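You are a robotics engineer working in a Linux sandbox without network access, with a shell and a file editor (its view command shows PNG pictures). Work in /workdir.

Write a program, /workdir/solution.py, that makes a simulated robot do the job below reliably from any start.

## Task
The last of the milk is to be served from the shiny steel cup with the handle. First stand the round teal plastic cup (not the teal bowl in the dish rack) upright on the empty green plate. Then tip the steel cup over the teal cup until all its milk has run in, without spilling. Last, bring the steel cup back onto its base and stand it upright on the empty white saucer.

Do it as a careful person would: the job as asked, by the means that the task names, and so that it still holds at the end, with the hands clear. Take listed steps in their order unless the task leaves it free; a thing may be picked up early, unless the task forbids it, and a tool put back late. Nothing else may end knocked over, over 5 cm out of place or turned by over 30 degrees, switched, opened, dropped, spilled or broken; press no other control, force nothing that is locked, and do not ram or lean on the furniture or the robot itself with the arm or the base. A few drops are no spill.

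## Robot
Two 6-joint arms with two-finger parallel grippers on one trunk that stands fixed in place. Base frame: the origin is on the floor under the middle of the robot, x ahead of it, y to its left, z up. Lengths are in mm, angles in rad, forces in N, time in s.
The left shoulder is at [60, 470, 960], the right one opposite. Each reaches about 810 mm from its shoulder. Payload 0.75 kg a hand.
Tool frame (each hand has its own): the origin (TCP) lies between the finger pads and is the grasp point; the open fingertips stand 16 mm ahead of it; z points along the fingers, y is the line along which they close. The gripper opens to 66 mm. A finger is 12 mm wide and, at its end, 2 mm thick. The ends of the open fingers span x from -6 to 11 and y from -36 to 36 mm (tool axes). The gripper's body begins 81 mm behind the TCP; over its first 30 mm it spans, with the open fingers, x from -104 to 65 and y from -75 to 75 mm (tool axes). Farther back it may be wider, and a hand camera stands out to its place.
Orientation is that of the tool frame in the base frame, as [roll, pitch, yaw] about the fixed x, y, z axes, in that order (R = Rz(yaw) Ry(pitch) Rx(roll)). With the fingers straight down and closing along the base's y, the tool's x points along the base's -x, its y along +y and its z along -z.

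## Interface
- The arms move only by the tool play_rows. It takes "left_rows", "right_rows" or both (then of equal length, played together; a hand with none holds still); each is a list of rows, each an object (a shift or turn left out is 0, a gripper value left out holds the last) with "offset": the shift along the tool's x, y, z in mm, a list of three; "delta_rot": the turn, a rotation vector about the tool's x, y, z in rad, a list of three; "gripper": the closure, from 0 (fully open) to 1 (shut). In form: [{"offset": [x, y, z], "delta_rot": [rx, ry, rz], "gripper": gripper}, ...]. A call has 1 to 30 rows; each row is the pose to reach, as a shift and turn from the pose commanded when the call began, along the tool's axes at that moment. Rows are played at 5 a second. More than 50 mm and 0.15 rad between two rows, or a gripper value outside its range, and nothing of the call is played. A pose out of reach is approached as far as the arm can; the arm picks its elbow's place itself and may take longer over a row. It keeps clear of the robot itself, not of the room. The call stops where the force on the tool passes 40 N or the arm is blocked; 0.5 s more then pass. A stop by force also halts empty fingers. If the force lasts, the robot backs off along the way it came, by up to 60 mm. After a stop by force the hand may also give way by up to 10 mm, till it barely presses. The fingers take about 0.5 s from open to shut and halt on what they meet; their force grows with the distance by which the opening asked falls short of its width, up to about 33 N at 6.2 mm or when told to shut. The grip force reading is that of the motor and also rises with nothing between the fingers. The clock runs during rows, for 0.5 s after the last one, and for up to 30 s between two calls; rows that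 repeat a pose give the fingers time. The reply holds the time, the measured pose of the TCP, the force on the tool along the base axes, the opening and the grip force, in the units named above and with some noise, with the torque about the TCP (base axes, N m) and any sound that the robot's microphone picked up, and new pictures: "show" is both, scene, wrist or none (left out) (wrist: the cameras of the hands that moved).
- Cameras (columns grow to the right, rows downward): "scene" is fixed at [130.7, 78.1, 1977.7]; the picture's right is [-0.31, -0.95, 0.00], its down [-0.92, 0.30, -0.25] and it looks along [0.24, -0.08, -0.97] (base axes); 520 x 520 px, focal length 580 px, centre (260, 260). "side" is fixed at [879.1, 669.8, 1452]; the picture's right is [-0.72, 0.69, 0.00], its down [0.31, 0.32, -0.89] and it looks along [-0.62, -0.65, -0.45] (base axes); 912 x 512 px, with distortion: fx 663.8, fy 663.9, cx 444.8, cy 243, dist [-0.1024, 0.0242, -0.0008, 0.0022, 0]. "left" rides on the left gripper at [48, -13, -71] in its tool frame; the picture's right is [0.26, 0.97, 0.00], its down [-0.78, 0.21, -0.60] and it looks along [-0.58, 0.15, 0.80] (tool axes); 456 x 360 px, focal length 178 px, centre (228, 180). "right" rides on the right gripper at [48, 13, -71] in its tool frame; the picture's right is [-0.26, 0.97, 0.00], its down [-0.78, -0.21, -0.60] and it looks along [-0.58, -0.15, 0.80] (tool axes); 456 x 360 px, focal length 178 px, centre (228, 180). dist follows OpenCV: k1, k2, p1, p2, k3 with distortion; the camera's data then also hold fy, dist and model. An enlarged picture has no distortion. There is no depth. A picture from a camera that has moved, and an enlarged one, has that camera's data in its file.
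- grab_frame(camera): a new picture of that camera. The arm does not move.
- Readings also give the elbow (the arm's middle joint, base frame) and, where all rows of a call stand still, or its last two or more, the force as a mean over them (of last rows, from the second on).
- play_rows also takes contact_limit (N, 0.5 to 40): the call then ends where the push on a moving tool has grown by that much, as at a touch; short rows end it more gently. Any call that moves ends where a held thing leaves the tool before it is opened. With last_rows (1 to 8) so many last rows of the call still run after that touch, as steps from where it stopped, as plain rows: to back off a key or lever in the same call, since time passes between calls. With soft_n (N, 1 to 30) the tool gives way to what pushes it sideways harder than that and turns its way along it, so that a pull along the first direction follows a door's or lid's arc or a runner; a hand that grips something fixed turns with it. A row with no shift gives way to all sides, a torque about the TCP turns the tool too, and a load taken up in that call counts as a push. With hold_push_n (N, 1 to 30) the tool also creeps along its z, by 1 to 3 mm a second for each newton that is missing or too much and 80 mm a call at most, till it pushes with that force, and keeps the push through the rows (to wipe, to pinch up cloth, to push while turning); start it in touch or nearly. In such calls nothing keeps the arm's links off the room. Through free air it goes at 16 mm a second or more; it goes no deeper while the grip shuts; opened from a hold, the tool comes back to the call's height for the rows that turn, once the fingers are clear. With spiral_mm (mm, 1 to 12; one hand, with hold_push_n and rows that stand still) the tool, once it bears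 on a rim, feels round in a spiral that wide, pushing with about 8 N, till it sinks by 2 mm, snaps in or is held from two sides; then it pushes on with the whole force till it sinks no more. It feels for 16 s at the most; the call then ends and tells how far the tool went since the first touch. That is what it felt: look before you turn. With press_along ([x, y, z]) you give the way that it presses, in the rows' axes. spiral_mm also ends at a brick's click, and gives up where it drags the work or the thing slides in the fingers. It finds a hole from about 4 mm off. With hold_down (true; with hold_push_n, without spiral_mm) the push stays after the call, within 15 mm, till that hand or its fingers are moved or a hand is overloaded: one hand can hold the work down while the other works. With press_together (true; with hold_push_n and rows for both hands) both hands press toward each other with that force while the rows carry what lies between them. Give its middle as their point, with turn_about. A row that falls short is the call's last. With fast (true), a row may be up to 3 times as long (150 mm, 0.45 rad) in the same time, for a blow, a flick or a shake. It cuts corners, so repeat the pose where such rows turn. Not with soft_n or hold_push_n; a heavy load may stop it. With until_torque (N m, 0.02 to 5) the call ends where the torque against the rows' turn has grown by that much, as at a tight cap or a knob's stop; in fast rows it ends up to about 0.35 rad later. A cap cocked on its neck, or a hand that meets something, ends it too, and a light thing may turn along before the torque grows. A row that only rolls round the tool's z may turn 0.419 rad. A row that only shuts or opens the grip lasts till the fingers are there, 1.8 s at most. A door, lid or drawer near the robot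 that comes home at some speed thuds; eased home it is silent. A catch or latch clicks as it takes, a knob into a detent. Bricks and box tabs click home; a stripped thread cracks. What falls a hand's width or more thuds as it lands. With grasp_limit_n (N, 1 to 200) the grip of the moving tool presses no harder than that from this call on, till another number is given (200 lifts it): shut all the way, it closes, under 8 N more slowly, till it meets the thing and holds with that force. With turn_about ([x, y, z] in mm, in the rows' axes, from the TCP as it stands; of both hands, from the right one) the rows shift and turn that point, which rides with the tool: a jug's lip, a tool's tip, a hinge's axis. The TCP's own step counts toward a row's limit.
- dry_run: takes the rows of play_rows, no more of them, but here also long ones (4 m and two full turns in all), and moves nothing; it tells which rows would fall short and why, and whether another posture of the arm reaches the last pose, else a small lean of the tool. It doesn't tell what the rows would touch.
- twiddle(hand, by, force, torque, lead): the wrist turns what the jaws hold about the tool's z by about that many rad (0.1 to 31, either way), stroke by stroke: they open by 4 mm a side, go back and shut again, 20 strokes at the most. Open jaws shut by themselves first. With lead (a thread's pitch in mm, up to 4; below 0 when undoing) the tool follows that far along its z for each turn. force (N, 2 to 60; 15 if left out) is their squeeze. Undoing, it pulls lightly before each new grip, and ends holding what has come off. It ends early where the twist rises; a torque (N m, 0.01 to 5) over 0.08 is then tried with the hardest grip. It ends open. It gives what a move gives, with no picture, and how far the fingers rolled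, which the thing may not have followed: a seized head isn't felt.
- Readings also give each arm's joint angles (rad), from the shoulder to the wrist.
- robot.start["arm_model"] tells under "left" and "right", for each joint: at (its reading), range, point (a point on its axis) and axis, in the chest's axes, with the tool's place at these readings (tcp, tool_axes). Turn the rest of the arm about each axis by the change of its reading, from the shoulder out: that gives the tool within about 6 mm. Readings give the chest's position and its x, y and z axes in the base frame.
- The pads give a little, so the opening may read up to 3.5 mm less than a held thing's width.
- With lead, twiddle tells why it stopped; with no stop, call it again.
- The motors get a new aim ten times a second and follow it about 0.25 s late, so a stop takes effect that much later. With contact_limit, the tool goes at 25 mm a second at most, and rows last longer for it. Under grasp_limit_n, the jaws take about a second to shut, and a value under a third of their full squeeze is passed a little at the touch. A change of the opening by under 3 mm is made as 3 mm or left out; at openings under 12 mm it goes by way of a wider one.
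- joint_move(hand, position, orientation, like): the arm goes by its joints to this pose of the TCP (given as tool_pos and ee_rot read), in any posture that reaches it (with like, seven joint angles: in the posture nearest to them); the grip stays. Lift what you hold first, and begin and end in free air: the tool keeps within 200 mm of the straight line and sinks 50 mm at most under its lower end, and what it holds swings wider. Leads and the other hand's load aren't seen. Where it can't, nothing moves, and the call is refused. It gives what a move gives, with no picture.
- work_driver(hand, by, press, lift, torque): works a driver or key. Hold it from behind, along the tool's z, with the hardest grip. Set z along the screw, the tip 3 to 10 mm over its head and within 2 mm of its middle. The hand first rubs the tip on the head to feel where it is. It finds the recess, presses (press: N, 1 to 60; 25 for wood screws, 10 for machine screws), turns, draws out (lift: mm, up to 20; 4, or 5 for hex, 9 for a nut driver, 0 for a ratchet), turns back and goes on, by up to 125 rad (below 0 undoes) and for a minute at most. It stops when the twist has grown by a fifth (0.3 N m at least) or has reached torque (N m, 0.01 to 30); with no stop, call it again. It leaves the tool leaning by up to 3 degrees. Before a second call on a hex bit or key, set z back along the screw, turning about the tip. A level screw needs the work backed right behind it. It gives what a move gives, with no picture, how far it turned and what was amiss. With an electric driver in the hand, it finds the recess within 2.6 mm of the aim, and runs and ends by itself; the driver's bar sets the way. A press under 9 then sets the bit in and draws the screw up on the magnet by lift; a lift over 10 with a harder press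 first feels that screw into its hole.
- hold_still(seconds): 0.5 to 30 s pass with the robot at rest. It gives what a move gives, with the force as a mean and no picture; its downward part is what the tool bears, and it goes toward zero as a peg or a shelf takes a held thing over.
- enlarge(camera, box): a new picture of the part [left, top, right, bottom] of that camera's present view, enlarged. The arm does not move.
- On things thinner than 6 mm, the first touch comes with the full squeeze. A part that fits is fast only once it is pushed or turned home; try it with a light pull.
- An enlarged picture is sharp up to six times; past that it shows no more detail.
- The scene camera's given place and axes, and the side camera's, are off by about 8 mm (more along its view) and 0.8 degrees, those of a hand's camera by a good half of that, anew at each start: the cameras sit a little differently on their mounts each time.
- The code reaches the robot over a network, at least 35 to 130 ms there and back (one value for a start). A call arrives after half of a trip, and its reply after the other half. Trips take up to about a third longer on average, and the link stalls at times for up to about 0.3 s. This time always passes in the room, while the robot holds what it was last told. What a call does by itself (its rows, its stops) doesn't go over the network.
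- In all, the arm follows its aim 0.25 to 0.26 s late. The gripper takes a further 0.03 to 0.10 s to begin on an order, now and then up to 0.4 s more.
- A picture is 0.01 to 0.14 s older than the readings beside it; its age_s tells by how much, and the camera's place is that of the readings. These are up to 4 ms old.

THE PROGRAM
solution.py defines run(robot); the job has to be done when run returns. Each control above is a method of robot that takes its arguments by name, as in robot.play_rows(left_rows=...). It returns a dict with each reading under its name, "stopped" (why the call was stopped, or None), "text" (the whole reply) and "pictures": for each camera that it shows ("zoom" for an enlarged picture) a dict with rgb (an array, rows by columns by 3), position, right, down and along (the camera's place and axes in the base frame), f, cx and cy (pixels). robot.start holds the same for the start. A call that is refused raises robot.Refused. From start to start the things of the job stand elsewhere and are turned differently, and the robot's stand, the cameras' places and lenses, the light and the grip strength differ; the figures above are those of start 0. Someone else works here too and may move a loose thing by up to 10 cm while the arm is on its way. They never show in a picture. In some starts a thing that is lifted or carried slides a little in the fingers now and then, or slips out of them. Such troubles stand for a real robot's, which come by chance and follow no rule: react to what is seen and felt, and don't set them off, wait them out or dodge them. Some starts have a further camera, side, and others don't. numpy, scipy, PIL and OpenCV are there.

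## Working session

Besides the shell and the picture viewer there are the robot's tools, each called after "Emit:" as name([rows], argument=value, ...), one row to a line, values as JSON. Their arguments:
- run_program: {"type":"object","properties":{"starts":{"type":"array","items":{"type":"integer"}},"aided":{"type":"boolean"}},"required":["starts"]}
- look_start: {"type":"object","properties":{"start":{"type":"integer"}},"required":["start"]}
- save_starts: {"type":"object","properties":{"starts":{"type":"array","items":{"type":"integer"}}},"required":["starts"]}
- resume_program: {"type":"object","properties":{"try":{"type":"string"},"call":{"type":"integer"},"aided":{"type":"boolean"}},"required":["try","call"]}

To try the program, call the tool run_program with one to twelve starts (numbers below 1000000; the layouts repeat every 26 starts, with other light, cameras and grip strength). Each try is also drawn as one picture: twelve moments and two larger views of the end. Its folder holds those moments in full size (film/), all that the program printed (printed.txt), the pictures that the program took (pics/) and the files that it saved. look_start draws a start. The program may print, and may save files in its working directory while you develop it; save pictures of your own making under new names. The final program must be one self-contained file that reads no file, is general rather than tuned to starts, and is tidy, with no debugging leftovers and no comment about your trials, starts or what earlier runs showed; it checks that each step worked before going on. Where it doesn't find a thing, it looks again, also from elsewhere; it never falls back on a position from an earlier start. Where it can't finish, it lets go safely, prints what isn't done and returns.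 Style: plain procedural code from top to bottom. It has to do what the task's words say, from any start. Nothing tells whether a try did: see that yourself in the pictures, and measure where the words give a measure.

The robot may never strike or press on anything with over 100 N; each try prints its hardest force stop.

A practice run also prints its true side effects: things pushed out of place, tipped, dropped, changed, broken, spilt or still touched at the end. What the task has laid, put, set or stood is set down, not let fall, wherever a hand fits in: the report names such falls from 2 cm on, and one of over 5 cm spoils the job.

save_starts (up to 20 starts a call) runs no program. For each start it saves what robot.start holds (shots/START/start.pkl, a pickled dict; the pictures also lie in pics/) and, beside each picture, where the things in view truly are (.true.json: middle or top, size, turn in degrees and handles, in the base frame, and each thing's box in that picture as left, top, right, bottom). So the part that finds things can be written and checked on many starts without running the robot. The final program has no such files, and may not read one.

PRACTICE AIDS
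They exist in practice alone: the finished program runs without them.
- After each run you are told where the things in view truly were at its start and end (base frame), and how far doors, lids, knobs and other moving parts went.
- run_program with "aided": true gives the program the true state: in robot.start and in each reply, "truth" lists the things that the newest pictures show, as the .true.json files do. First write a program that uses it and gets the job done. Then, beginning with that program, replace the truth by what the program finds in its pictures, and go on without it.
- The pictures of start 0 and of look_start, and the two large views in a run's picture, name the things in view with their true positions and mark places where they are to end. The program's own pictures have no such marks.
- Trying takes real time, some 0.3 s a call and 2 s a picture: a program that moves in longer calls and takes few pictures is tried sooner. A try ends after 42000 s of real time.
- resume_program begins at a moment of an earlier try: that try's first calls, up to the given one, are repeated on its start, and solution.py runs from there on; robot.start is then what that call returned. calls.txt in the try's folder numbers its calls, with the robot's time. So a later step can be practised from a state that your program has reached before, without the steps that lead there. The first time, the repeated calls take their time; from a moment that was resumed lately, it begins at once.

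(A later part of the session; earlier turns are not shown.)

```bash
cd /workdir; cat dev/p1.py
```

```text
"""Serves the last of the milk.

The teal cup is carried by its rim to the green plate. The steel cup (the "pot") is turned, if need be, till its
handle is at hand, taken with one finger through the handle, emptied low over the teal cup and stood on the saucer.
Things are found by fitting their outlines to pictures, and the free hand's camera guides the working hand.
After each step, and after anything that goes wrong, the hands are cleared and the next step follows from a new look.
Poses are 4 x 4 matrices in mm and rad. A grasp is the tool's pose in the axes of the thing that it holds.
"""
import cv2
import numpy as np
from scipy.spatial.transform import Rotation

X, Y, UP = np.eye(3)
OTHER = {"left": "right", "right": "left"}
SIDE = {"left": 1, "right": -1}

# The arms: waist, shoulder, elbow, forearm roll, wrist pitch, wrist roll. The wrist is never let come straight.
SHOULDER = {"left": np.array([60.0, 470.0, 960.0]), "right": np.array([60.0, -470.0, 960.0])}
UPPER_ARM, FOREARM, HAND, CRANK = 305.94, 300.0, 200.0, 0.1974
LOWEST = np.array([-1.65, -1.1, 0.52, -2.85, 0.2, -2.9])
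HIGHEST = np.array([1.65, 1.15, 2.55, 2.85, 2.05, 2.9])
# The shoulder lifts the pot only while its burden, the mean reach of all the weight that it bears, is under this.
STRENGTH = 460.0
# Balls (x, y, z, radius; tool axes) that enclose the gripper behind its fingers, and one finger's corners.
GRIPPER = np.array([[0, y, -98, 26] for y in (-52, -26, 0, 26, 52)]
                   + [[-82, 0, -112, 32], [-45, 0, -118, 22], [48, 13, -80, 17], [48, -13, -80, 17],
                      [0, 0, -140, 36], [0, 0, -172, 34], [0, 0, -200, 40]], float)
FINGER = np.array([[8, 0, 16], [-3, 0, 16], [8, 2, 16], [-3, 2, 16], [19, 6, -43], [19, 25, -43],
                   [-28, 25, -56], [-28, 7, -56], [26, 7, -56], [26, 27, -56]], float)

# Heights: the counter, a dish's well over it, a carried thing's foot, and what is added for a thing that hangs askew.
COUNTER, WELL, LIFT, SAG = 900.0, 10.0, 32.0, 30.0
WORK_AREA = np.array([[270.0, -500.0], [780.0, 450.0]])
# The bearings along which the pot may be drawn nearer.
SLIDES = np.radians([180, 155, 205])

# The things. outline: (radius, height) of the wall; rings: (radius, height, sign of the edge); paint: the mix of
# red, green and blue in which the thing stands out; sign: 0 where it may be lighter or darker than what is round it;
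# sure: the least quality of a fit; inset: where its colour is checked; size: the radius of a ball that holds it.
SHAPES = {
    "cup": {"outline": [(23.5, 0), (43.5, 24), (48.8, 51)], "rings": [(46.0, 51, 1)], "oval": 1.026,
            "paint": (-0.7, 0, 0.6), "sign": 1, "sure": 0.6, "inset": 0.92, "size": 58},
    "plate": {"outline": [(60, 9), (90, 21), (89.5, 23)], "rings": [(80.3, 22, 1), (84.4, 23, -1)], "oval": 1.0,
              "paint": (-0.5, 1, -0.5), "sign": 1, "sure": 0.36, "inset": 0.75, "size": 92},
    "saucer": {"outline": [(45, 9), (70, 21), (69.5, 23)], "rings": [(65.2, 22.5, -1), (63.0, 22, 1)], "oval": 1.0,
               "paint": (0.5, 0.5, 0), "sign": 1, "sure": 0.4, "inset": 0.82, "size": 72},
    "pot": {"outline": [(37, 0), (42, 39), (30, 85)], "rings": [(30, 85, 0), (28.3, 85, -1)], "oval": 1.0,
            "paint": (0.33, 0.34, 0.33), "sign": 0, "sure": 0.5, "inset": 0.85, "size": 88},
}
NAMES = {"cup": "teal cup", "plate": "green plate", "saucer": "white saucer", "pot": "steel cup"}
# How far a cup may stand from the middle of its dish.
LEEWAY = {"cup": 30.0, "pot": 18.0}
HANDLE = np.array([[31, 0, 78], [73.8, 0, 71.7], [69.2, 0, 34.5], [39, 0, 22.5]])
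HANDLE_RADIUS = 3.8
# The fingers shut further than this only on a handle that lies behind their pads, where it is not held fast.
ON_PADS = 8.3
# Rim grips: the hand's slant along the wall (degrees); the fingertips' depth, radius and lead; what the grip costs.
RIM_GRIPS = {"cup": [(0, 22, 47, 0, 0), (15, 20, 47, 6, 0.05), (30, 18, 46.5, 11, 0.2), (40, 17, 45.5, 16, 0.4),
                     (50, 16, 44, 23, 0.6), (58, 15, 38.5, 35, 0.8)],
             "pot": [(0, 22, 28, 0, 0), (15, 20, 28, 6, 0.05), (27, 18, 26, 12, 0.25), (36, 15, 25, 16, 0.8),
                     (44, 12, 24, 20, 2.5), (51, 9, 24, 20, 5)]}
# The small turns about its three axes from which a thing's fit is begun.
SHAKES = np.array([[0, 0, 0], [1, 1, 1], [-1, -1, -1], [0, 0, 0], [1, -1, 1], [-1, 1, -1],
                   [-1, -1, 1], [1, 1, -1], [-1, 1, 1], [1, -1, -1], [0, 0, 0]])

# Pouring. Stages: the pot's tilt (degrees), its gap over the cup's rim, and the rows that it takes to get there.
LIP, LIP_AHEAD = np.array([-29.0, 0, 85]), 6.0
POUR = [(0, 38, 0), (42, 24, 18), (56, 12, 10), (66, 8, 7), (86, 7, 12), (102, 7, 10), (126, 8, 14)]

# What is known of the robot and of the job so far, and the pose in which each thing was last seen.
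state = {}
world = {}


class Trouble(Exception):
    """A step did not work out."""


class Stopped(Trouble):
    """A move was cut short."""


# ---------------------------------------------------------------- poses

def unit(v):
    return v / np.linalg.norm(v)


def shift(v):
    T = np.eye(4)
    T[:3, 3] = v
    return T


def turn(v):
    T = np.eye(4)
    T[:3, :3] = cv2.Rodrigues(np.asarray(v, float))[0]
    return T


def turn_about(point, v):
    return shift(point) @ turn(v) @ shift(-point)


def frame(origin, z, y):
    T = shift(origin)
    z = unit(z)
    y = unit(y - z * (y @ z))
    T[:3, :3] = np.column_stack([np.cross(y, z), y, z])
    return T


def inv(T):
    return np.linalg.inv(T)


def at(T, points):
    return points @ T[:3, :3].T + T[:3, 3]


def rotation(T):
    return Rotation.from_matrix(T[:3, :3]).as_rotvec()


def bearing(v):
    return np.arctan2(v[1], v[0])


def compass(angle):
    return np.array([np.cos(angle), np.sin(angle), 0.0])


def lean(T):
    """The turn that tips the vertical onto the pose's z."""
    axis = np.cross(UP, T[:3, 2])
    return axis * np.arccos(np.clip(T[2, 2], -1, 1)) / max(np.linalg.norm(axis), 1e-9)


def tilt_of(T):
    return np.degrees(np.linalg.norm(lean(T)))


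def standing(T):
    """The pose without its turn about its own axis."""
    return shift(T[:3, 3]) @ turn(lean(T))


def yaw(T):
    return bearing((turn(-lean(T)) @ T)[:3, 0])


def upright(origin, angle=0.0):
    return shift(origin) @ turn(angle * UP)


def raised(T, height):
    return shift(height * UP) @ T


def apart(A, B):
    """The distance between two things' feet, along the counter."""
    return np.linalg.norm(A[:2, 3] - B[:2, 3])


def steps(A, B, length, angle):
    """How many steps of that length and angle lead from one pose to the other."""
    far = np.linalg.norm(B[:3, 3] - A[:3, 3]) / length
    return max(1, int(np.ceil(max(far, np.linalg.norm(rotation(inv(A) @ B)) / angle))))


def between(A, B, length, angle):
    n, spin = steps(A, B, length, angle), rotation(inv(A) @ B)
    return [shift((B[:3, 3] - A[:3, 3]) * k / n) @ A @ turn(spin * k / n) for k in range(1, n + 1)]


def pointing(heading, pitch):
    """The tool's axes with the fingers along that heading, pitched down, and the hand's camera under them."""
    return turn(heading * UP) @ turn((pitch + np.pi / 2) * Y)


# ---------------------------------------------------------------- the arms' geometry

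def tool_pose(hand):
    reading = state["reading"]
    T = shift(reading[hand + "_tool_pos"])
    T[:3, :3] = Rotation.from_euler("xyz", reading[hand + "_ee_rot"]).as_matrix()
    return T


def opening_of(hand):
    return state["reading"][hand + "_opening"]


def held_pose():
    held = state["held"]
    return tool_pose(held["hand"]) @ inv(held["grasp"])


def forward(hand, q):
    slope = q[1] + q[2] - np.pi / 2
    elbow = UPPER_ARM * np.array([np.sin(q[1] + CRANK), 0, np.cos(q[1] + CRANK)])
    wrist = upright(SHOULDER[hand], q[0]) @ shift(elbow) @ turn(slope * Y) @ shift(FOREARM * X)
    return wrist @ turn(q[3] * X) @ turn(q[4] * Y) @ turn(q[5] * X) @ shift(HAND * X) @ turn(np.pi / 2 * Y)


def inverse(hand, tool):
    wrist = tool[:3, 3] - HAND * tool[:3, 2] - SHOULDER[hand]
    d = np.clip(np.linalg.norm(wrist), 50, UPPER_ARM + FOREARM - 0.01)
    waist, rise = bearing(wrist), np.arctan2(wrist[2], np.hypot(wrist[0], wrist[1]))
    shoulder = np.pi / 2 - rise - CRANK - np.arccos((UPPER_ARM ** 2 + d * d - FOREARM ** 2) / (2 * UPPER_ARM * d))
    slope = np.arccos((FOREARM ** 2 + d * d - UPPER_ARM ** 2) / (2 * FOREARM * d)) - rise
    M = turn(-slope * Y) @ turn(-waist * UP) @ tool @ turn(-np.pi / 2 * Y)
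    return np.array([waist, shoulder, slope + np.pi / 2 - shoulder, np.arctan2(M[1, 0], -M[2, 0]),
                     np.arccos(np.clip(M[0, 0], -1, 1)), np.arctan2(M[0, 1], M[0, 2])])


def slack(q):
    return np.minimum(q - LOWEST, HIGHEST - q)


def burden(hand, tool, pot):
    q = inverse(hand, tool)
    reaches = (np.array([at(tool, -HAND * UP), tool[:3, 3], pot[:3, 3]]) - SHOULDER[hand]) @ compass(q[0])
    return 0.38 * UPPER_ARM * np.sin(q[1] + CRANK) + reaches @ [0.35, 0.15, 0.12]


def overload(hand, grip, things):
    """By how much the shoulder's burden passes its strength, at the worst of these poses of the held thing."""
    if grip["kind"] == "cup":
        return -np.inf
    return max(burden(hand, T @ grip["grasp"], T) for T in things) - state["strength"]


def balls(hand, tool, opening=24.0):
    """Middles and radii of balls that enclose the fingers, the gripper and the forearm."""
    q = inverse(hand, tool)
    fingers = [[0, s * (opening / 2 + r / 2), z, r] for s in (-1, 1) for z, r in ((8, 9), (-15, 14), (-45, 24))]
    near = np.vstack([fingers, GRIPPER])
    wrist = tool[:3, 3] - HAND * tool[:3, 2]
    elbow = SHOULDER[hand] + UPPER_ARM * (np.sin(q[1] + CRANK) * compass(q[0]) + np.cos(q[1] + CRANK) * UP)
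    arm = wrist + np.linspace(0.2, 1, 5)[:, None] * (elbow - wrist)
    return np.vstack([at(tool, near[:, :3]), arm]), np.r_[near[:, 3], np.full(5, 36.0)]


def circle(radius, height, oval=1.0, n=72):
    a = np.arange(n) * 2 * np.pi / n
    return np.stack([radius * oval * np.cos(a), radius / oval * np.sin(a), np.full(n, float(height))], 1)


def skin(kind, n=72):
    return np.vstack([circle(r, z, SHAPES[kind]["oval"], n) for r, z in SHAPES[kind]["outline"]])


def room(points, radii, skip=()):
    """How far balls stay from the things on the counter, whose places are known only roughly."""
    posts = [(T[:3, 3], SHAPES[kind]["outline"][1][0] + 12, T[2, 3] + SHAPES[kind]["outline"][-1][1])
             for kind, T in world.items() if kind not in skip]
    if "pot" in world and "handle" not in skip:
        posts += [(at(world["pot"], r * X), 9, world["pot"][2, 3] + 83) for r in (40, 55, 70)]
    least = np.inf
    for middle, radius, top in posts:
        out, over = np.linalg.norm(points[:, :2] - middle[:2], axis=1) - radius, points[:, 2] - top
        gap = np.hypot(np.maximum(out, 0), np.maximum(over, 0)) + np.minimum(np.maximum(out, over), 0)
        least = min(least, np.min(gap - radii))
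    return least


def body_room(kind, T):
    """How far the cup or the pot would stay from the other things in this pose."""
    if kind == "cup":
        return room(at(T, skin("cup", 12)), 0, ("cup",))
    return room(at(T, np.vstack([skin("pot", 12), HANDLE])), 0, ("pot", "handle"))


def clearance(hand, tool, skip=(), opening=24.0):
    """How far the arm stays from the counter, the things on it and the other arm."""
    points, radii = balls(hand, tool, opening)
    others, other_radii = balls(OTHER[hand], tool_pose(OTHER[hand]), 66.0)
    arms = np.min(np.linalg.norm(points[:, None] - others, axis=2) - radii[:, None] - other_radii) - 25
    return min(room(points, radii, skip), np.min(points[:, 2] - radii) - COUNTER, arms)


def cost(hand, tools, skip=(), opening=24.0):
    """How awkward these poses are: 0 with room to spare at every joint and all round, infinite where one can't be."""
    qs = np.array([inverse(hand, tool) for tool in tools])
    spare = slack(qs).min(0)
    if spare.min() < -0.06 or np.abs(np.diff(qs, axis=0)).max(initial=0) > 2.0:
        return np.inf
    free = min(clearance(hand, tool, skip, opening) for tool in tools)
    if free < 5:
        return np.inf
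    return np.sum(np.maximum(1 - spare / 0.25, 0) ** 2) + 8 * (spare.min() < 0) + max(1 - free / 25, 0) ** 2


def cheapest(options, limit=np.inf):
    """Of (cost, choice) pairs, the one with the least cost; (infinity, None) if none stays under the limit."""
    return min((o for o in options if o[0] < limit), key=lambda o: o[0], default=(np.inf, None))


# ---------------------------------------------------------------- moving

def play(hand, rows, **options):
    """Plays rows. A stop by force with the shoulder near its limit shows that it is weaker than was thought."""
    reply = state["reading"] = state["robot"].play_rows(**{hand + "_rows": rows}, **options)
    if reply["stopped"]:
        state["drift"][hand] = np.array([0.0, 1, 0, 0, 0, 0])
        if state["held"] and "force" in reply["stopped"] and overload(hand, state["held"], [held_pose()]) > -15:
            state["strength"] -= 10
        raise Stopped(f"the {hand} arm was stopped: {reply['stopped']}")


def order_for(hand, q):
    """What to ask for so that the joints come to q: each trails by its friction, the shoulder more when reaching."""
    reach = np.linalg.norm(forward(hand, q)[:2, 3] - SHOULDER[hand][:2])
    trail = np.radians([0.12, 0.2 + 0.0013 * reach, 0.36, 0.15, 0.18, 0.18])
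    return forward(hand, q + trail * (state["drift"][hand] - [0, 1, 0, 0, 0, 0]))


def follow(hand, path):
    """Moves through a list of joint angles, five a second; each call starts anew from where the arm has got to."""
    path = list(path)
    while path:
        q = inverse(hand, tool_pose(hand))
        first = last = order_for(hand, q)
        rows = []
        while path and len(rows) < 25:
            state["drift"][hand] = np.clip(state["drift"][hand] + (path[0] - q) / 0.002, -1, 1)
            q = path.pop(0)
            for last in between(last, order_for(hand, q), 45, 0.14):
                move = inv(first) @ last
                rows.append({"offset": move[:3, 3].tolist(), "delta_rot": rotation(move).tolist()})
        play(hand, rows[:30])


def trace(hand, tools):
    path = np.array([inverse(hand, tool) for tool in [tool_pose(hand)] + tools])
    if slack(path[1:]).min() < min(-0.12, slack(path[0]).min() - 0.03) or np.abs(np.diff(path, axis=0)).max() > 1.0:
        raise Trouble(f"the {hand} arm does not reach")
    follow(hand, path[1:])


def line(hand, tool, length=15.0, angle=0.08):
    trace(hand, between(tool_pose(hand), tool, length, angle))


def settle(hand, tool, within=2.5):
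    """Takes up what the arm has fallen short by, but does not go on pushing where it makes no headway."""
    for _ in range(4):
        before = tool_pose(hand)
        if steps(before, tool, within, 0.02) == 1:
            return
        line(hand, tool, 5.0)
        if steps(before, tool_pose(hand), 1.0, 0.008) == 1:
            return


def travel(hand, tool):
    """Takes the empty hand through free air by its joints, over the top if the direct way is not clear."""
    start, goal = inverse(hand, tool_pose(hand)), inverse(hand, tool)
    ends = min(clearance(hand, T, opening=66.0) for T in (tool_pose(hand), tool))
    options = []
    for lift in (0.0, 0.12, 0.25, 0.4):
        up = np.array([0, -lift, 0, 0, 0, 0])
        path = [start]
        for q in (start + up, goal + up, goal):
            n = int(np.ceil(np.max(np.abs(q - path[-1]) / [0.06, 0.06, 0.07, 0.14, 0.12, 0.14])))
            path += list(np.linspace(path[-1], q, n + 1)[1:])
        free = min(clearance(hand, forward(hand, q), opening=66.0) for q in path)
        options.append((lift + max(min(40, ends - 3) - free, 0), path[1:]))
    follow(hand, cheapest(options)[1])


def park(hand):
    """Takes the hand aside, out of the scene camera's way."""
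    tool = shift([300, SIDE[hand] * 470, 1160]) @ pointing(0, 1.2)
    if steps(tool_pose(hand), tool, 60, 0.5) > 1:
        travel(hand, tool)


def open_to(hand, opening, **options):
    play(hand, [{"gripper": 1 - opening / 66}] * 2, **options)
```

```bash
cd /workdir; cat dev/p2.py
```

```text
# ---------------------------------------------------------------- pictures

def project(picture, points):
    d = points - picture["position"]
    depth = np.maximum(d @ picture["along"], 1.0)
    return np.stack([picture["cx"] + picture["f"] * (d @ picture["right"]) / depth,
                     picture["cy"] + picture["f"] * (d @ picture["down"]) / depth], -1)


def pixels_per_mm(picture, point):
    return picture["f"] / max((point - picture["position"]) @ picture["along"], 1.0)


def moved_camera(picture, T):
    axes = {name: T[:3, :3] @ picture[name] for name in ("right", "down", "along")}
    return dict(picture, position=at(T, np.asarray(picture["position"])), **axes)


def lens(camera):
    """The camera's data as it stands now."""
    return state["lens"][camera] if camera == "scene" else moved_camera(state["lens"][camera], tool_pose(camera))


def middle(kind, T):
    return at(T, SHAPES[kind]["outline"][-1][1] / 2 * UP)


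def blot(picture, points):
    hull = cv2.convexHull(np.clip(project(picture, points), -9999, 9999).astype(np.int32))
    cv2.fillConvexPoly(picture["mask"], hull, 0)
    cv2.polylines(picture["mask"], [hull], True, 0, int(picture["f"] / 45) % 30 + 1)


def snap(camera, around, radius=None):
    """A picture, enlarged to that radius round a point if one is given. Its mask is 0 where the robot is in the way."""
    view = lens(camera)
    if radius is None:
        picture = state["robot"].grab_frame(camera=camera)["pictures"][camera]
    else:
        size = np.array(view["rgb"].shape[1::-1])
        ball = np.vstack([circle(np.cos(a), np.sin(a), n=8) for a in (-1.2, -0.6, 0, 0.6, 1.2)])
        uv = project(view, around + radius * ball)
        low, high = np.clip(uv.min(0), 0, size).astype(int), np.clip(uv.max(0), 0, size).astype(int)
        if np.min(high - low) < 20:
            return None
        picture = state["robot"].enlarge(camera=camera, box=low.tolist() + high.tolist())["pictures"]["zoom"]
    picture = dict(picture, position=view["position"], mask=np.ones(picture["rgb"].shape[:2], np.float32))
    for hand in SIDE:
        if hand == camera:
            for s in (-1, 1):
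                blot(picture, at(tool_pose(hand), (FINGER + opening_of(hand) / 2 * Y) * [1, s, 1]))
            continue
        for point, r in zip(*balls(hand, tool_pose(hand), opening_of(hand))):
            if 60 < (point - view["position"]) @ view["along"] < (around - view["position"]) @ view["along"] + 20:
                centre = np.clip(project(picture, point), -9999, 9999).astype(int).tolist()
                size = (r + 18 * (camera == "scene")) * pixels_per_mm(picture, point)
                cv2.circle(picture["mask"], centre, int(size), 0, -1)
    return picture


def sample(image, uv):
    grid = uv.reshape(-1, uv.shape[-2], 2).astype(np.float32)
    values = cv2.remap(image, grid[..., 0], grid[..., 1], cv2.INTER_LINEAR, borderMode=cv2.BORDER_CONSTANT)
    return values.reshape(uv.shape[:-1] + image.shape[2:])


def visible(picture, uv):
    inside = np.all((uv > 3) & (uv < np.array(picture["mask"].shape[::-1]) - 4), axis=-1)
    return inside & (sample(picture["mask"], uv) > 0.5)


def tint(kind, picture, blur):
    if (kind, blur) not in picture:
        mix = np.log(picture["rgb"].astype(np.float32) + 20) @ np.float32(SHAPES[kind]["paint"])
        picture[kind, blur] = cv2.GaussianBlur(mix, (0, 0), blur)
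    return picture[kind, blur]


def slopes(kind, picture, scale):
    """The directions in which the picture's tint rises, as vectors of length 1 where an edge is clear."""
    blur = max(0.7, 2 ** (round(2 * np.log2(0.8 * scale)) / 2))
    if (kind, blur, "slopes") not in picture:
        image = tint(kind, picture, blur)
        g = np.dstack([cv2.Sobel(image, cv2.CV_32F, 1, 0), cv2.Sobel(image, cv2.CV_32F, 0, 1)]) * np.float32(blur / 8)
        g /= np.sqrt((g * g).sum(2, keepdims=True) + np.float32(0.012 ** 2))
        picture[kind, blur, "slopes"] = g * picture["mask"][..., None]
    return picture[kind, blur, "slopes"]


# ---------------------------------------------------------------- fitting a thing's edges to a picture

def pieces(line_3d, line_2d, n, sign):
    s = np.r_[0, np.cumsum(np.linalg.norm(np.diff(line_2d, axis=0), axis=1))]
    points = np.stack([np.interp(np.linspace(0, s[-1], n + 1), s, line_3d[:, i]) for i in range(3)], 1)
    return np.column_stack([points[:-1], points[1:], np.full(n, sign)])


def body_edges(kind, T, picture):
    """A thing's outline and rings as the camera sees them: rows of start, end (in its own axes) and sign."""
    shape, body = SHAPES[kind], skin(kind)
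    uv = project(picture, at(T, body))
    order = cv2.convexHull(uv.astype(np.float32), returnPoints=False).ravel()
    order = np.r_[order, order[0]]
    edges = [pieces(body[order], uv[order], 120, shape["sign"])]
    for radius, height, sign in shape["rings"]:
        steep = unit(at(inv(T), picture["position"]) - height * UP)[2]
        if steep > 0.1:
            ring = circle(radius, height, shape["oval"])[np.r_[0, 71:-1:-1]]
            edges.append(pieces(ring, project(picture, at(T, ring)), min(int(110 * steep), 60), sign))
    return np.vstack(edges)


def handle_edges(T, picture):
    eye, edges = at(inv(T), picture["position"]), []
    radii, heights = np.array(SHAPES["pot"]["outline"]).T
    for a, b in zip(HANDLE[:-1], HANDLE[1:]):
        side = HANDLE_RADIUS * unit(np.cross(b - a, a - eye))
        n = int(np.linalg.norm(np.cross(b - a, unit(a - eye))) / 3) + 1
        for s in (side, -side):
            points = a + s + np.linspace(0.1, 0.9, n + 1)[:, None] * (b - a)
            ray = points[:-1, None] + np.arange(3, 140, 4)[:, None] * unit(eye - a)
            inside = np.hypot(ray[..., 0], ray[..., 1]) < np.interp(ray[..., 2], heights, radii, left=0, right=0)
            edges.append(np.column_stack([points[:-1], points[1:], np.zeros(n)])[~inside.any(1)])
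    return np.vstack(edges)


def all_edges(kind, T, picture, handle):
    edges = body_edges(kind, T, picture)
    return np.vstack([edges, handle_edges(T, picture)]) if kind == "pot" and handle else edges


def laid_out(edges, T, picture):
    """The edges' middles in the room, and their runs and outward normals in the picture."""
    a, b = at(T, edges[:, :3]), at(T, edges[:, 3:6])
    run = project(picture, b) - project(picture, a)
    return (a + b) / 2, run, run[:, ::-1] * [1, -1] / np.maximum(np.linalg.norm(run, axis=1), 1e-6)[:, None]


def agreement(kind, edges, T, picture, shifts=np.zeros((1, 3))):
    """For each shift of the thing and each edge, how well the picture has an edge there: -1 to 1."""
    points, _, normal = laid_out(edges, T, picture)
    g = sample(slopes(kind, picture, pixels_per_mm(picture, T[:3, 3])), project(picture, shifts[:, None] + points))
    inward = -g[..., 0] * normal[:, 0] - g[..., 1] * normal[:, 1]
    across = g[..., 0] * normal[:, 1] - g[..., 1] * normal[:, 0]
    return np.where(edges[:, 6] == 0, inward ** 2 - across ** 2, edges[:, 6] * inward * np.abs(inward))


def quality(kind, T, picture, handle):
    edges = all_edges(kind, T, picture, handle)
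    seen = visible(picture, project(picture, laid_out(edges, T, picture)[0]))
    return agreement(kind, edges, T, picture).sum() / max(seen.sum(), 0.55 * len(edges))


def coloured(kind, T, picture):
    """Whether the picture has the thing's colour just inside its outline."""
    uv = project(picture, at(T, body_edges(kind, T, picture)[:120, :3]))
    uv = uv.mean(0) + SHAPES[kind]["inset"] * (uv - uv.mean(0))
    r, g, b = sample(picture["rgb"], uv)[visible(picture, uv)].T + 10.0
    grey = np.maximum(np.maximum(r, g), b) < 1.4 * np.minimum(np.minimum(r, g), b)
    right = {"cup": (g > 1.35 * r) & (b > 1.35 * r) & (b > 0.85 * g), "plate": (g > 1.15 * r) & (g > 1.15 * b),
             "saucer": grey & (g > 125), "pot": grey}[kind]
    return np.sum(~right) <= 0.45 * len(right)


def likely(kind, T, picture, shifts, count, handle):
    """The few shifts of a pose that fit the picture best, as (score, pose)."""
    score = agreement(kind, all_edges(kind, T, picture, handle)[::2], T, picture, shifts).mean(1)
    found = []
    for _ in range(count):
        i = np.argmax(score)
        found.append((score[i], shift(shifts[i]) @ T))
        score[np.linalg.norm(shifts - shifts[i], axis=1) < 9] = -1
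    return found


def edge_offsets(kind, picture, uv, run, normal, sign, reach):
    """How far along its normal the picture's edge lies from each piece, and how strong it is."""
    s = np.arange(-np.ceil(reach) - 1, np.ceil(reach) + 1.1, 0.5)
    across = uv[:, None] + s[:, None] * normal[:, None]
    profile = sum(sample(tint(kind, picture, 0.7), across + k * run[:, None]) for k in (-0.33, 0, 0.33)) / 3
    usable = visible(picture, across[:, [0, -1]]).all(1)[:, None]
    fall = cv2.blur((profile[:, :-2] - profile[:, 2:]) * usable, (1, 5)) * usable
    g = np.where(sign[:, None] == 0, np.abs(fall), np.maximum(fall * sign[:, None], 0))
    peak = g[:, 1:-1] * ((g[:, 1:-1] >= g[:, :-2]) & (g[:, 1:-1] > g[:, 2:]))
    i, k = np.arange(len(uv)), np.argmax(peak * np.exp(-(s[2:-2] / reach) ** 2), 1)
    left, centre, right = g[i, k], g[i, k + 1], g[i, k + 2]
    return s[k + 2] + 0.25 * np.clip((right - left) / np.maximum(2 * centre - left - right, 1e-6), -1, 1), peak[i, k]


def refine(kind, start, picture, handle, depth, tilt, spin):
    """Draws a pose onto the picture's edges; depth (mm), tilt and spin (rad) say how far it may be off in these."""
    pivot = middle(kind, start)
    scale, ray = pixels_per_mm(picture, pivot), unit(pivot - picture["position"])
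    prior = np.zeros((6, 6))
    prior[:3, :3] = np.eye(3) / 30 ** 2 + np.outer(ray, ray) / depth ** 2
    prior[3:, 3:] = start[:3, :3] @ np.diag(1 / np.array([tilt, tilt, spin]) ** 2) @ start[:3, :3].T
    x, T = np.zeros(6), start
    for reach in np.maximum(scale * np.array([4, 3, 2, 1.5, 1.2, 1.2]), 1.5):
        edges = all_edges(kind, T, picture, handle)
        points, run, normal = laid_out(edges, T, picture)
        uv = project(picture, points)
        offset, strength = edge_offsets(kind, picture, uv, run, normal, edges[:, 6], reach)
        nudges = [X, Y, UP] + [np.cross(axis, points - pivot - x[:3]) for axis in (X, Y, UP)]
        J = np.column_stack([((project(picture, points + 0.001 * d) - uv) * normal).sum(1) / 0.001 for d in nudges])
        dx = np.zeros(6)
        for _ in range(4):
            misfit = (offset - J @ dx) / (0.35 * reach)
            w = strength / (strength + 0.04) / (1 + misfit ** 2) ** 2 / max(scale, 1) ** 2
            dx = np.linalg.solve(J.T @ (w[:, None] * J) + prior, J.T @ (w * offset) - prior @ x)
        x += dx
        T = shift(x[:3]) @ turn_about(pivot, x[3:]) @ start
    return T


def with_handle(T, picture):
    """The pot's pose turned about its axis till the handle fits, or None if no handle stands out."""
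    angles, score = np.radians(np.arange(0, 360, 3.0)), []
    for angle in angles:
        turned = T @ turn(angle * UP)
        edges = handle_edges(turned, picture)
        score.append(agreement("pot", edges, turned, picture).sum() / np.sqrt(len(edges) + 20) if len(edges) else 0)
    best = np.argmax(score)
    rival = np.max(np.array(score)[np.cos(angles - angles[best]) < np.cos(0.5)])
    return T @ turn(angles[best] * UP) if score[best] > max(1.3, 1.2 * rival) else None


def shifts_round(point, picture, reach):
    """A grid of shifts, as fine across the view and along it as the picture can tell apart."""
    view = point - picture["position"]
    grid = np.arange(-reach, reach + 0.1, max(1.6, reach / 25, 1.1 / pixels_per_mm(picture, point)))
    deep = min(reach + 2, 30)
    n = min(round(deep / (0.025 * np.linalg.norm(view))), 5)
    depths = np.arange(-n, n + 1) * deep / max(n, 1)
    return np.stack(np.meshgrid(grid, grid, depths), -1).reshape(-1, 3) @ frame(point, view, picture["down"])[:3, :3].T


def best_near(kind, guess, picture, reach, handle, tilt, spin):
    """Tries shaken starts within reach of a guess, then close round the best so far. Straying counts against a pose."""
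    ray, spread = unit(middle(kind, guess) - picture["position"]), np.array([tilt, tilt, spin])
    best, chosen = -np.inf, guess
    for k, shake in enumerate(SHAKES):
        centre, span, count = (guess, reach, 3) if k < 3 else (chosen, min(reach, 5), 1)
        pivot = middle(kind, centre)
        centre = turn_about(pivot, centre[:3, :3] @ (shake * spread / 2)) @ centre
        for _, T in likely(kind, centre, picture, shifts_round(pivot, picture, span), count, handle):
            for _ in range(2):
                T = refine(kind, T, picture, handle, min(reach, 15), 0.7 * tilt, min(0.6 * spin, 0.2))
                stray = np.r_[rotation(inv(guess) @ T) / spread, (middle(kind, T) - middle(kind, guess)) @ ray / reach]
                score = quality(kind, T, picture, handle) - 0.015 * stray @ stray
                if score > best:
                    best, chosen = score, T
        if k == 2 and best < 0.15:
            break
    return chosen


def fit(kind, guess, picture, reach, turned, tilt):
    """The best pose within reach of a guess and its quality. turned: the guess's turn about its axis can be trusted."""
    T = best_near(kind, guess, picture, reach, turned, tilt, 2.0 if kind == "cup" and not turned else tilt / 2)
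    if kind == "pot" and not turned and quality(kind, T, picture, False) > 0.25:
        handled = with_handle(T, picture)
        if handled is None:
            return 0.0, T
        T = best_near(kind, handled, picture, 5, True, 0.03, 0.12)
    return quality(kind, T, picture, True) * (1 if coloured(kind, T, picture) else 0.7), T


def portrait(camera, kind, T, margin, behind):
    """An enlarged picture of a thing. behind: None, or the kind and pose of another thing that hides part of it."""
    picture = snap(camera, middle(kind, T), SHAPES[kind]["size"] + margin)
    if picture is not None and behind is not None:
        blot(picture, at(behind[1], skin(behind[0], 24)))
    return picture


def sight(camera, kind, guess, reach, turned=False, tilt=0.06, behind=None, strict=1.0):
    """The pose of a thing near a guess as this camera sees it, or None. After a miss, a hand's camera asks less."""
    if camera != "scene":
        strict = min(strict, max(1 - 0.06 * state["missed"].count(kind), 0.8))
    picture = portrait(camera, kind, guess, reach, behind)
    score, T = (0, None) if picture is None else fit(kind, guess, picture, reach, turned, tilt)
    return T if score > SHAPES[kind]["sure"] * strict else None


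def still_there(camera, kind, T, behind):
    picture = portrait(camera, kind, T, 6, behind)
    return picture is not None and fit(kind, T, picture, 4, True, 0.02)[0] > 0.5 * SHAPES[kind]["sure"]


def search(camera, kind, low, high):
    """Looks for an upright thing anywhere between two corners on the counter; its pose or None."""
    picture = snap(camera, np.r_[(low + high) / 2, COUNTER])
    tile, heights = (160, [0]) if camera == "scene" else (70, [-22, 0, 22])
    found = []
    for x in np.arange(low[0] + tile / 2, high[0] + tile / 2, tile):
        for y in np.arange(low[1] + tile / 2, high[1] + tile / 2, tile):
            T = upright([x, y, COUNTER])
            scale = pixels_per_mm(picture, T[:3, 3])
            if scale < 2 and visible(picture, project(picture, at(T, circle(0.6 * tile, 30, n=8)))).any():
                grid = np.arange(-tile / 2, tile / 2, max(2.0, 1.1 / scale))
                shifts = np.stack(np.meshgrid(grid, grid, heights), -1).reshape(-1, 3)
                found += likely(kind, T, picture, shifts, 3, False)
    tried = []
    for score, T in sorted(found, key=lambda f: -f[0])[:25]:
        if len(tried) < 4 and score > 0.12 and coloured(kind, T, picture) and all(apart(T, t) > 30 for t in tried):
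            tried.append(T)
            T = sight(camera, kind, T, 20, tilt=0.03 if camera == "scene" else 0.06)
            if T is not None:
                return T
    return None


def search_round(hand, kind, spot, reach):
    return search(hand, kind, np.maximum(spot - reach, WORK_AREA[0]), np.minimum(spot + reach, WORK_AREA[1]))


def calibrate(hand):
    """Finds where the hand's camera truly sits, from its fingertips, seen against two different backgrounds."""
    box = [114, 90, 342, 270]
    travel(hand, shift([380, SIDE[hand] * 350, 1110]) @ pointing(-0.4 * SIDE[hand], 1.45))
    first = state["robot"].enlarge(camera=hand, box=box)["pictures"]["zoom"]
    park(hand)
    view = moved_camera(state["robot"].enlarge(camera=hand, box=box)["pictures"]["zoom"], inv(tool_pose(hand)))
    bright = cv2.GaussianBlur(np.maximum(first["rgb"], view["rgb"]).max(2).astype(np.float32), (0, 0), 0.7)
    rows, columns = np.indices(bright.shape)
    A, b, half = np.zeros((3, 3)), np.zeros(3), opening_of(hand) / 2
    for s in (-1, 1):
        tip, beyond = project(view, np.array([[11, s * (half + 1), 16], [12, s * (half + 0.5), 16]]))
        near = np.hypot(columns - tip[0], rows - tip[1]) < 0.22 * view["f"]
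        dark, light = np.percentile(bright[near], [4, 70])
        blob = ((bright < dark + 0.35 * (light - dark)) & near).astype(np.uint8)
        blob = cv2.morphologyEx(blob, cv2.MORPH_OPEN, np.ones((3, 3)))
        count, labels, stats, _ = cv2.connectedComponentsWithStats(blob)
        if count < 2:
            return
        finger = np.argwhere(labels == 1 + np.argmax(stats[1:, 4]))[:, ::-1]
        out = finger @ unit(beyond - tip)
        u, v = (finger[out > out.max() - 1].mean(0) - [view["cx"], view["cy"]]) / view["f"]
        ray = unit(view["along"] + u * view["right"] + v * view["down"])
        across = np.eye(3) - np.outer(ray, ray)
        A, b = A + across, b + across @ [7.7, s * (half + 0.45), 16.2]
    position = np.linalg.solve(A, b)
    if np.linalg.norm(position - view["position"]) < 15:
        state["lens"][hand]["position"] = position


# ---------------------------------------------------------------- knowing where things are

def note(kind, T):
    """Remembers a thing as standing upright where it was seen, on the counter or in a dish."""
    dishes = [dish for dish in ("plate", "saucer") if kind in ("cup", "pot") and dish in world]
    height = COUNTER + WELL * any(apart(T, world[dish]) < 60 for dish in dishes)
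    world[kind] = upright([T[0, 3], T[1, 3], height], yaw(T))


def looking(hand, heading, pitch, point, distance):
    """The tool pose from which its camera sees a point at that distance, between the fingers."""
    ray = distance * unit(np.array([-0.21, 0.13 * SIDE[hand], 0.97]))
    return shift(point) @ pointing(heading, pitch) @ shift(-ray - state["lens"][hand]["position"])


def overlook(hands, point, distance):
    """Brings the camera of one of these hands steeply over a point, and tells which."""
    options = []
    for hand in hands:
        for pitch in np.arange(0.5, 1.25, 0.1):
            tool = looking(hand, bearing(point - SHOULDER[hand]), pitch, point, distance)
            far = np.linalg.norm(point - SHOULDER[hand]) / 500
            options.append((cost(hand, [tool], opening=66.0) - 2 * pitch + far, (hand, tool)))
    choice = cheapest(options)[1]
    if choice is None:
        raise Trouble("no hand's camera can be brought over the place")
    travel(*choice)
    return choice[0]


def align_scene(kind, T):
    """Shifts the scene camera till it sees a thing about where a hand's camera does, and returns that shift."""
    state["aligned"] = True
    hand = overlook(SIDE, middle(kind, T), 260)
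    seen = sight(hand, kind, upright(np.r_[T[:2, 3], COUNTER], yaw(T)), 45)
    park(hand)
    if seen is None or apart(seen, T) > 45 or not still_there("scene", kind, T, None):
        return np.eye(4)
    correction = shift((seen[:3, 3] - T[:3, 3]) * [0.75, 0.75, 0])
    state["lens"]["scene"] = moved_camera(lens("scene"), correction)
    return correction


def find(kind):
    """Looks for a thing where it last was, then all over the scene picture, then with the hands' cameras."""
    doubted = state["missed"].count(kind) % 3 == 2 and kind not in state["stood"]
    strict = 1.0 if kind == "pot" and not state["poured"] else 0.9
    T = sight("scene", kind, world[kind], 25, tilt=0.03, strict=strict) if kind in world and not doubted else None
    if T is None and not doubted:
        T = search("scene", kind, *WORK_AREA)
    if T is not None:
        ray = middle(kind, T) - lens("scene")["position"]
        T = shift(ray * (COUNTER + WELL / 2 - T[2, 3]) / ray[2]) @ T
        if not state["aligned"]:
            T = align_scene(kind, T) @ T
    spots = [world[kind][:2, 3]] if kind in world else []
    for spot in spots + [(600, 100), (600, -200), (380, 220), (380, -220), (700, 150), (700, -300)]:
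        if T is None:
            hand = overlook(SIDE, np.r_[spot, COUNTER + 30], 310)
            T = search_round(hand, kind, np.array(spot), 210)
            park(hand)
    if T is None:
        state["missed"].append(kind)
        raise Trouble(f"the {NAMES[kind]} is not to be seen standing on the counter")
    note(kind, T)


def stands_on(kind, dish):
    """Whether a thing is in its dish. Two cameras may differ a little, so one that saw both at once counts too."""
    leeway = LEEWAY[kind] + 12 * (kind in state["stood"])
    return kind in world and dish in world and apart(world[kind], world[dish]) < leeway


def milk_in_cup():
    """Whether the teal cup is white inside, as far as the scene camera sees into it."""
    picture = portrait("scene", "cup", world["cup"], 10, None)
    uv = project(picture, at(world["cup"], np.vstack([circle(r, 20) for r in (6, 12, 18)])))
    red, green, _ = sample(picture["rgb"], uv)[visible(picture, uv)].T
    return np.sum(red > 0.75 * green) >= len(red) / 3
```

```bash
cd /workdir; sed -n 1,300p dev/p3.py
```

```text
# ---------------------------------------------------------------- grasps and plans

def rim_grip(kind, around, side, flip, slant, depth, radius, lead, price):
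    """One finger inside the wall and one outside; the slant leans the hand along the wall for a longer reach."""
    (low_r, low_z), (top_r, top_z) = SHAPES[kind]["outline"][-2:]
    out, along, slant = compass(around), side * compass(around + np.pi / 2), np.radians(slant)
    down = unit((low_r - top_r) * out + (low_z - top_z) * UP)
    tip = top_z * UP + radius * out + depth * down + lead * along
    grasp = frame(tip, np.cos(slant) * down + np.sin(slant) * along, flip * np.cross(down, along))
    return {"kind": kind, "grasp": grasp @ shift([-2.5, 0, -16]), "way": (depth + 22) * down,
            "opening": 30.0 if kind == "cup" else 26.0, "side": 0, "cost": price}


def handle_grip(side, swing=-0.1):
    """One finger through the handle, the other outside its upright bar. Side 1 has the pot to the hand's right."""
    fingers = np.cos(0.54) * compass(side * (swing - np.pi / 2)) - np.sin(0.54) * UP
    grasp = frame(np.array([72.4, 0, 52.3]), fingers, np.cross(HANDLE[1] - HANDLE[2], fingers))
    return {"kind": "pot", "grasp": grasp @ shift([-1.8, 0, -7.0]), "way": 34 * fingers, "opening": 22.0,
            "side": side, "cost": 4 * (swing + 0.1) ** 2}


def rim_grips(kind):
    grips = [rim_grip(kind, around, side, flip, *shape) for around in np.radians(np.arange(0, 360, 15))
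             for shape in RIM_GRIPS[kind] for side in ((1, -1) if shape[0] else (1,)) for flip in (1, -1)]
    return [grip for grip in grips if grip["grasp"][2, 0] < 0.3]


def handle_grips():
    return [handle_grip(side, swing) for side in (1, -1) for swing in (-0.36, -0.23, -0.1, 0.03, 0.16)]


def approach(grip, thing):
    """The tool's poses on its way in: for a close look, at the ready and in the grasp."""
    ready = thing @ shift(-grip["way"]) @ grip["grasp"]
    return [raised(ready @ shift(-32 * UP), 10), ready, thing @ grip["grasp"]]


def own(grip):
    return ("pot", "handle") if grip["kind"] == "pot" else ("cup",)


def taking_cost(hand, grip, thing):
    tools = approach(grip, thing)
    if inverse(hand, tools[-1])[3] * grip["side"] < -0.8:
        return np.inf
    price = grip["cost"] + cost(hand, tools, own(grip) if grip["side"] else (grip["kind"],), grip["opening"])
    if price < np.inf:
        view = moved_camera(state["lens"][hand], tools[1])
        rim = project(view, at(thing, circle(*SHAPES[grip["kind"]]["outline"][-1], n=24)))
        price += 3 * np.mean(np.any((rim < 0) | (rim > view["rgb"].shape[1::-1]), axis=1)) ** 2
        price += 4 * max(1 - min(slack(inverse(hand, tool))[2] for tool in tools[1:]) / 0.4, 0) ** 2
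        price += sum(other == hand and steps(tool, tools[-1], 30, 0.2) == 1 for other, tool in state["failed"])
    return price


def ways_to_take(grips):
    """(cost, hand, grip) for those of the grips that an arm can take now, the cheapest first."""
    options = [(taking_cost(hand, grip, world[grip["kind"]]), hand, grip) for hand in SIDE for grip in grips]
    return sorted((o for o in options if o[0] < np.inf), key=lambda o: o[0])


def holding_cost(hand, grip, things):
    """The cost of holding the thing up in these poses. By the handle, the forearm has to stay rolled to one side."""
    tools, spare = [T @ grip["grasp"] for T in things], -overload(hand, grip, things)
    joints = np.array([inverse(hand, tool) for tool in tools])
    if spare < 0 or np.min(joints[:, 3] * grip["side"]) < 0:
        return np.inf
    stretch = max(1 - joints[:, 2].min(), 0) / (0.4 if grip["kind"] == "cup" else 0.15)
    return cost(hand, tools, own(grip), grip["opening"]) + max(1 - spare / 25, 0) ** 2 + stretch ** 2


def sliding_cost(hand, grip, start, goal):
    way = between(start, goal, 25, 0.3)
    if min(body_room("pot", T) for T in way) < min(8, body_room("pot", start) - 1):
        return np.inf
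    tools = [T @ grip["grasp"] for T in [start] + way] + [approach(grip, goal)[1]]
    return cost(hand, tools, own(grip), grip["opening"])


def lifting_place(hand, grip, pot):
    """The cost and the pose to which a far pot is first drawn along the counter, so that the shoulder can lift it."""
    for far in range(0, 200, 15):
        options = []
        for way in SLIDES:
            place = pot[:3, 3] + far * compass(way)
            goal = upright(place, yaw(pot) + bearing(place - SHOULDER[hand]) - bearing(pot[:3, 3] - SHOULDER[hand]))
            spare = -overload(hand, grip, [goal])
            if spare > 6:
                options.append((far / 70 + sliding_cost(hand, grip, pot, goal) - min(spare, 20) / 200, goal))
        if cheapest(options)[1] is not None:
            return cheapest(options)
    return np.inf, None


def best_stand(hand, grip, dish):
    """The cost and the pose of the thing when it is stood in a dish, turned as suits the arm."""
    thing, place, options = world[grip["kind"]], world[dish][:3, 3] + WELL * UP, []
    straight = yaw(thing) - bearing(thing[:3, 3] - SHOULDER[hand]) + bearing(place - SHOULDER[hand])
    for swing in np.radians(np.arange(-180, 180, 12) if grip["side"] else np.arange(-84, 85, 12)):
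        T = upright(place, straight + swing)
        options.append((holding_cost(hand, grip, [T, raised(T, 45)]) + (0.02 if grip["side"] else 0.2) * swing ** 2, T))
    return cheapest(options)


def tipped(grasp, cup, heading, tilt, gap):
    """The pot's pose with its lip a little past the cup's middle and its lowest point that gap above the cup's rim."""
    T = turn(-np.radians(tilt) * Y)
    T = turn((heading - bearing((T @ grasp)[:3, 2])) * UP) @ T
    place = cup + LIP_AHEAD * np.cross(UP, T[:3, 1]) - at(T, LIP)
    place[2] = cup[2] + SHAPES["cup"]["outline"][-1][1] + gap - at(T, skin("pot", 24))[:, 2].min()
    return shift(place) @ T


def pour_poses(grip, cup, heading):
    return [tipped(grip["grasp"], cup, heading, tilt, gap) for tilt, gap, _ in POUR[:3] + POUR[4:]]


def best_pour(hand, grip):
    """The cost of pouring, and the heading of the hand for it."""
    cup = world["cup"][:3, 3]
    headings = bearing(cup - SHOULDER[hand]) + grip["side"] * np.radians(np.arange(16, 95, 8))
    return cheapest((holding_cost(hand, grip, pour_poses(grip, cup, heading)), heading) for heading in headings)


def serving_cost(hand, grip):
    """The cost of what is left to do once the pot is held by its handle. The other hand can take over after pouring."""
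    stand = best_stand(hand, grip, "saucer")[0]
    return stand if state["poured"] else best_pour(hand, grip)[0] + min(stand, 6)


def serving_costs():
    return {(hand, side): serving_cost(hand, handle_grip(side)) for hand in SIDE for side in (1, -1)}


def free_places(kind, ways, distances):
    """Poses near where the thing stood in which it would touch nothing, each with a cost for how much they differ."""
    thing = world[kind]
    here = np.r_[thing[:2, 3], COUNTER]
    for place in [here] + [here + far * compass(way) for way in ways for far in distances]:
        for swing in np.radians(np.arange(-168, 170, 12)):
            goal = upright(place, yaw(thing) + swing)
            if place[0] > 330 and body_room(kind, goal) > min(14, body_room(kind, thing) - 1):
                yield 0.15 * swing ** 2 + apart(goal, thing) / 250, goal


def with_outlook(places):
    """Adds to each of the pot's places the cost of going on from there."""
    later = serving_costs()
    for change, goal in places:
        prices = []
        for (hand, side), rest in later.items():
            grip = handle_grip(side)
            taking = taking_cost(hand, grip, goal) + max(overload(hand, grip, [goal]) + 10, 0) / 30
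            half_way = 8 - 3 * np.cos(yaw(goal) - bearing(goal[:3, 3] - SHOULDER[hand]) - 2.25 * side)
            prices.append(min(rest, 30) + min(taking, half_way))
        yield change + min(prices), goal


def turning_plan():
    """The cheapest way to turn the pot on the counter till its handle is at hand: cost, and hand, grip and goal."""
    takes = ways_to_take(rim_grips("pot") + handle_grips())[:80]
    goals = list(with_outlook(free_places("pot", SLIDES, (45, 90, 135))))
    plans = [(first + rest, hand, grip, goal) for first, hand, grip in takes for rest, goal in goals]
    best = (np.inf, None)
    for bound, hand, grip, goal in sorted(plans, key=lambda plan: plan[0]):
        if bound >= best[0]:
            break
        if slack(inverse(hand, goal @ grip["grasp"])).min() > 0:
            best = cheapest([best, (bound + sliding_cost(hand, grip, world["pot"], goal), (hand, grip, goal))])
    return best


# ---------------------------------------------------------------- taking, carrying and putting down

def closer_look(hand, kind, thing, reach, turned):
    """The thing as the hand's own camera sees it, provided that it stands about as was thought."""
    tilt, strict = (0.06, 1.0) if reach > 20 else (0.045, 0.88)
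    seen = sight(hand, kind, thing, reach, turned, tilt, strict=strict)
    if seen is None and not turned:
        seen = sight(hand, kind, thing, reach, True, tilt)
    if seen is None or tilt_of(seen) > 11:
        state["missed"].append(kind)
        raise Trouble(f"the {NAMES[kind]} is not where it was")
    if apart(seen, thing) > 50 or kind == "pot" and np.cos(yaw(seen) - yaw(thing)) < np.cos(0.35):
        note(kind, seen)
        state["fresh"] = kind
        raise Trouble(f"the {NAMES[kind]} does not stand as it did")
    return seen


def home_in(hand, kind, seen, tool, reach, tolerances):
    """Looks from a tool pose, given in the thing's axes, and again from the corrected one, till two looks agree."""
    for within in tolerances:
        settle(hand, seen @ tool, max(tolerances[0], 3.5))
        before, seen = seen, closer_look(hand, kind, seen, reach, True)
        if np.linalg.norm(middle(kind, seen) - middle(kind, before)) < within:
            return seen
    raise Trouble(f"the looks at the {NAMES[kind]} do not agree")


def take(hand, grip):
    """Goes in by three looks, each nearer than the last, and closes the fingers."""
    kind, origin = grip["kind"], world[grip["kind"]]
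    state["stood"].discard(kind)
    state["failed"].append((hand, origin @ grip["grasp"]))
    overlook([hand], middle(kind, origin), 250)
    seen = closer_look(hand, kind, origin, 45, False)
    seen = upright(seen[:3, 3], yaw(seen))
    skew = turn((yaw(origin) - yaw(seen)) * UP if kind == "cup" else 0 * UP)
    look, ready, _ = approach(grip, skew)
    travel(hand, seen @ look)
    seen = home_in(hand, kind, seen, look, 32, (11, 11, 14))
    open_to(hand, grip["opening"])
    state["retreat"] = (hand, -0.3 * seen[:3, :3] @ skew[:3, :3] @ grip["way"])
    line(hand, seen @ ready, 10)
    seen = home_in(hand, kind, seen, ready, 12, (2.5, 2.5, 3.5, 5))
    thing = seen @ skew
    tool = thing @ grip["grasp"]
    state["retreat"] = (hand, -thing[:3, :3] @ grip["way"])
    line(hand, shift(0.3 * state["retreat"][1]) @ tool, 7)
    line(hand, tool, 4)
    settle(hand, tool, 3.5)
    for _ in range(3):
        open_to(hand, 0, grasp_limit_n=14 if kind == "cup" else 200)
        if not (grip["side"] and 4.5 < opening_of(hand) < ON_PADS):
            break
        open_to(hand, grip["opening"] - 4)
        line(hand, tool_pose(hand) @ shift(-5 * UP), 3)
    tool = tool_pose(hand)
    thing = turn_about(tool[:3, 3], -lean(thing)) @ thing
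    state["held"] = dict(grip, hand=hand, grasp=inv(thing) @ tool, level=thing[2, 3] - origin[2, 3])
    state["held"].update(width=opening_of(hand), aloft=False, sag=0)
    state["retreat"] = None
    check_hold()
    state["failed"].pop()


def holding():
    held = state["held"]
    return opening_of(held["hand"]) > (4.5 if held["side"] else 0.8)


def check_hold():
    """A handle that has slid lets the pot sag, so it is gripped anew, unless the milk is already running."""
    held = state["held"]
    if not holding():
        raise Trouble(f"the {NAMES[held['kind']]} is not in the fingers")
    slid = held["side"] and abs(opening_of(held["hand"]) - held["width"]) > 1.2
    if slid and not held["sag"] and tilt_of(held_pose()) < 72:
        held["sag"] = SAG
        raise Trouble("the steel cup has slid in the fingers")


def headroom(thing):
    """How far the held thing and its arm would stay from all else, with the thing in this pose."""
    held = state["held"]
    thing = raised(thing, -held["level"] - held["sag"])
    return min(body_room(held["kind"], thing), clearance(held["hand"], thing @ held["grasp"], own(held)))


def slide(goal):
    """Moves the held pot along the counter; by the rim just clear of it where the arm can, since dragging tips it."""
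    held, start = state["held"], held_pose()
    first, last = (raised(T, 0 if held["side"] else 10) for T in (start, raised(goal, held["level"])))
    way = between(start, first, 4, 1) + between(first, last, 4, 0.04)
    trace(held["hand"], [T @ held["grasp"] for T in way])
    note("pot", held_pose())
    check_hold()


def carry(goal):
    """Takes what is held to a pose, as low over the counter as the things on it allow."""
    held, start = state["held"], held_pose()
    hand, grasp, level = held["hand"], held["grasp"], held["level"] + held["sag"]
    options = []
    for height in LIFT + np.array([0, 15, 35, 60, 90]):
        first, last = (raised(T, max(COUNTER + level + height - T[2, 3], 0)) for T in (start, goal))
        first = upright(first[:3, 3], yaw(first))
        for early in (0.5, 0.8, 0.2):
            midway = upright((first[:3, 3] + last[:3, 3]) / 2, yaw(first)) @ turn(early * rotation(inv(first) @ last))
            way = [first] + between(first, midway, 14, 0.07) + between(midway, last, 14, 0.07)
            joints = np.array([inverse(hand, T @ grasp) for T in way])
            if slack(joints).min() > -0.08 and np.abs(np.diff(joints, axis=0)).max() < 0.6:
                tight = max(22 - min(headroom(T) for T in way[::2]), 0)
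                strain = max(overload(hand, held, way[1:] or way), 0) / 3
                options.append((height / 100 + tight + strain + abs(early - 0.5), way))
    way = cheapest(options, 20)[1]
    if way is None:
        raise Trouble(f"there is no clear way for the {NAMES[held['kind']]}")
    held["aloft"] = True
    line(hand, way[0] @ grasp, 6)
    settle(hand, way[0] @ grasp, 5)
    check_hold()
    trace(hand, [T @ grasp for T in way[1:] + between(way[-1], goal, 8, 0.05)])
    settle(hand, goal @ grasp, 4)
    check_hold()


def back_off():
```

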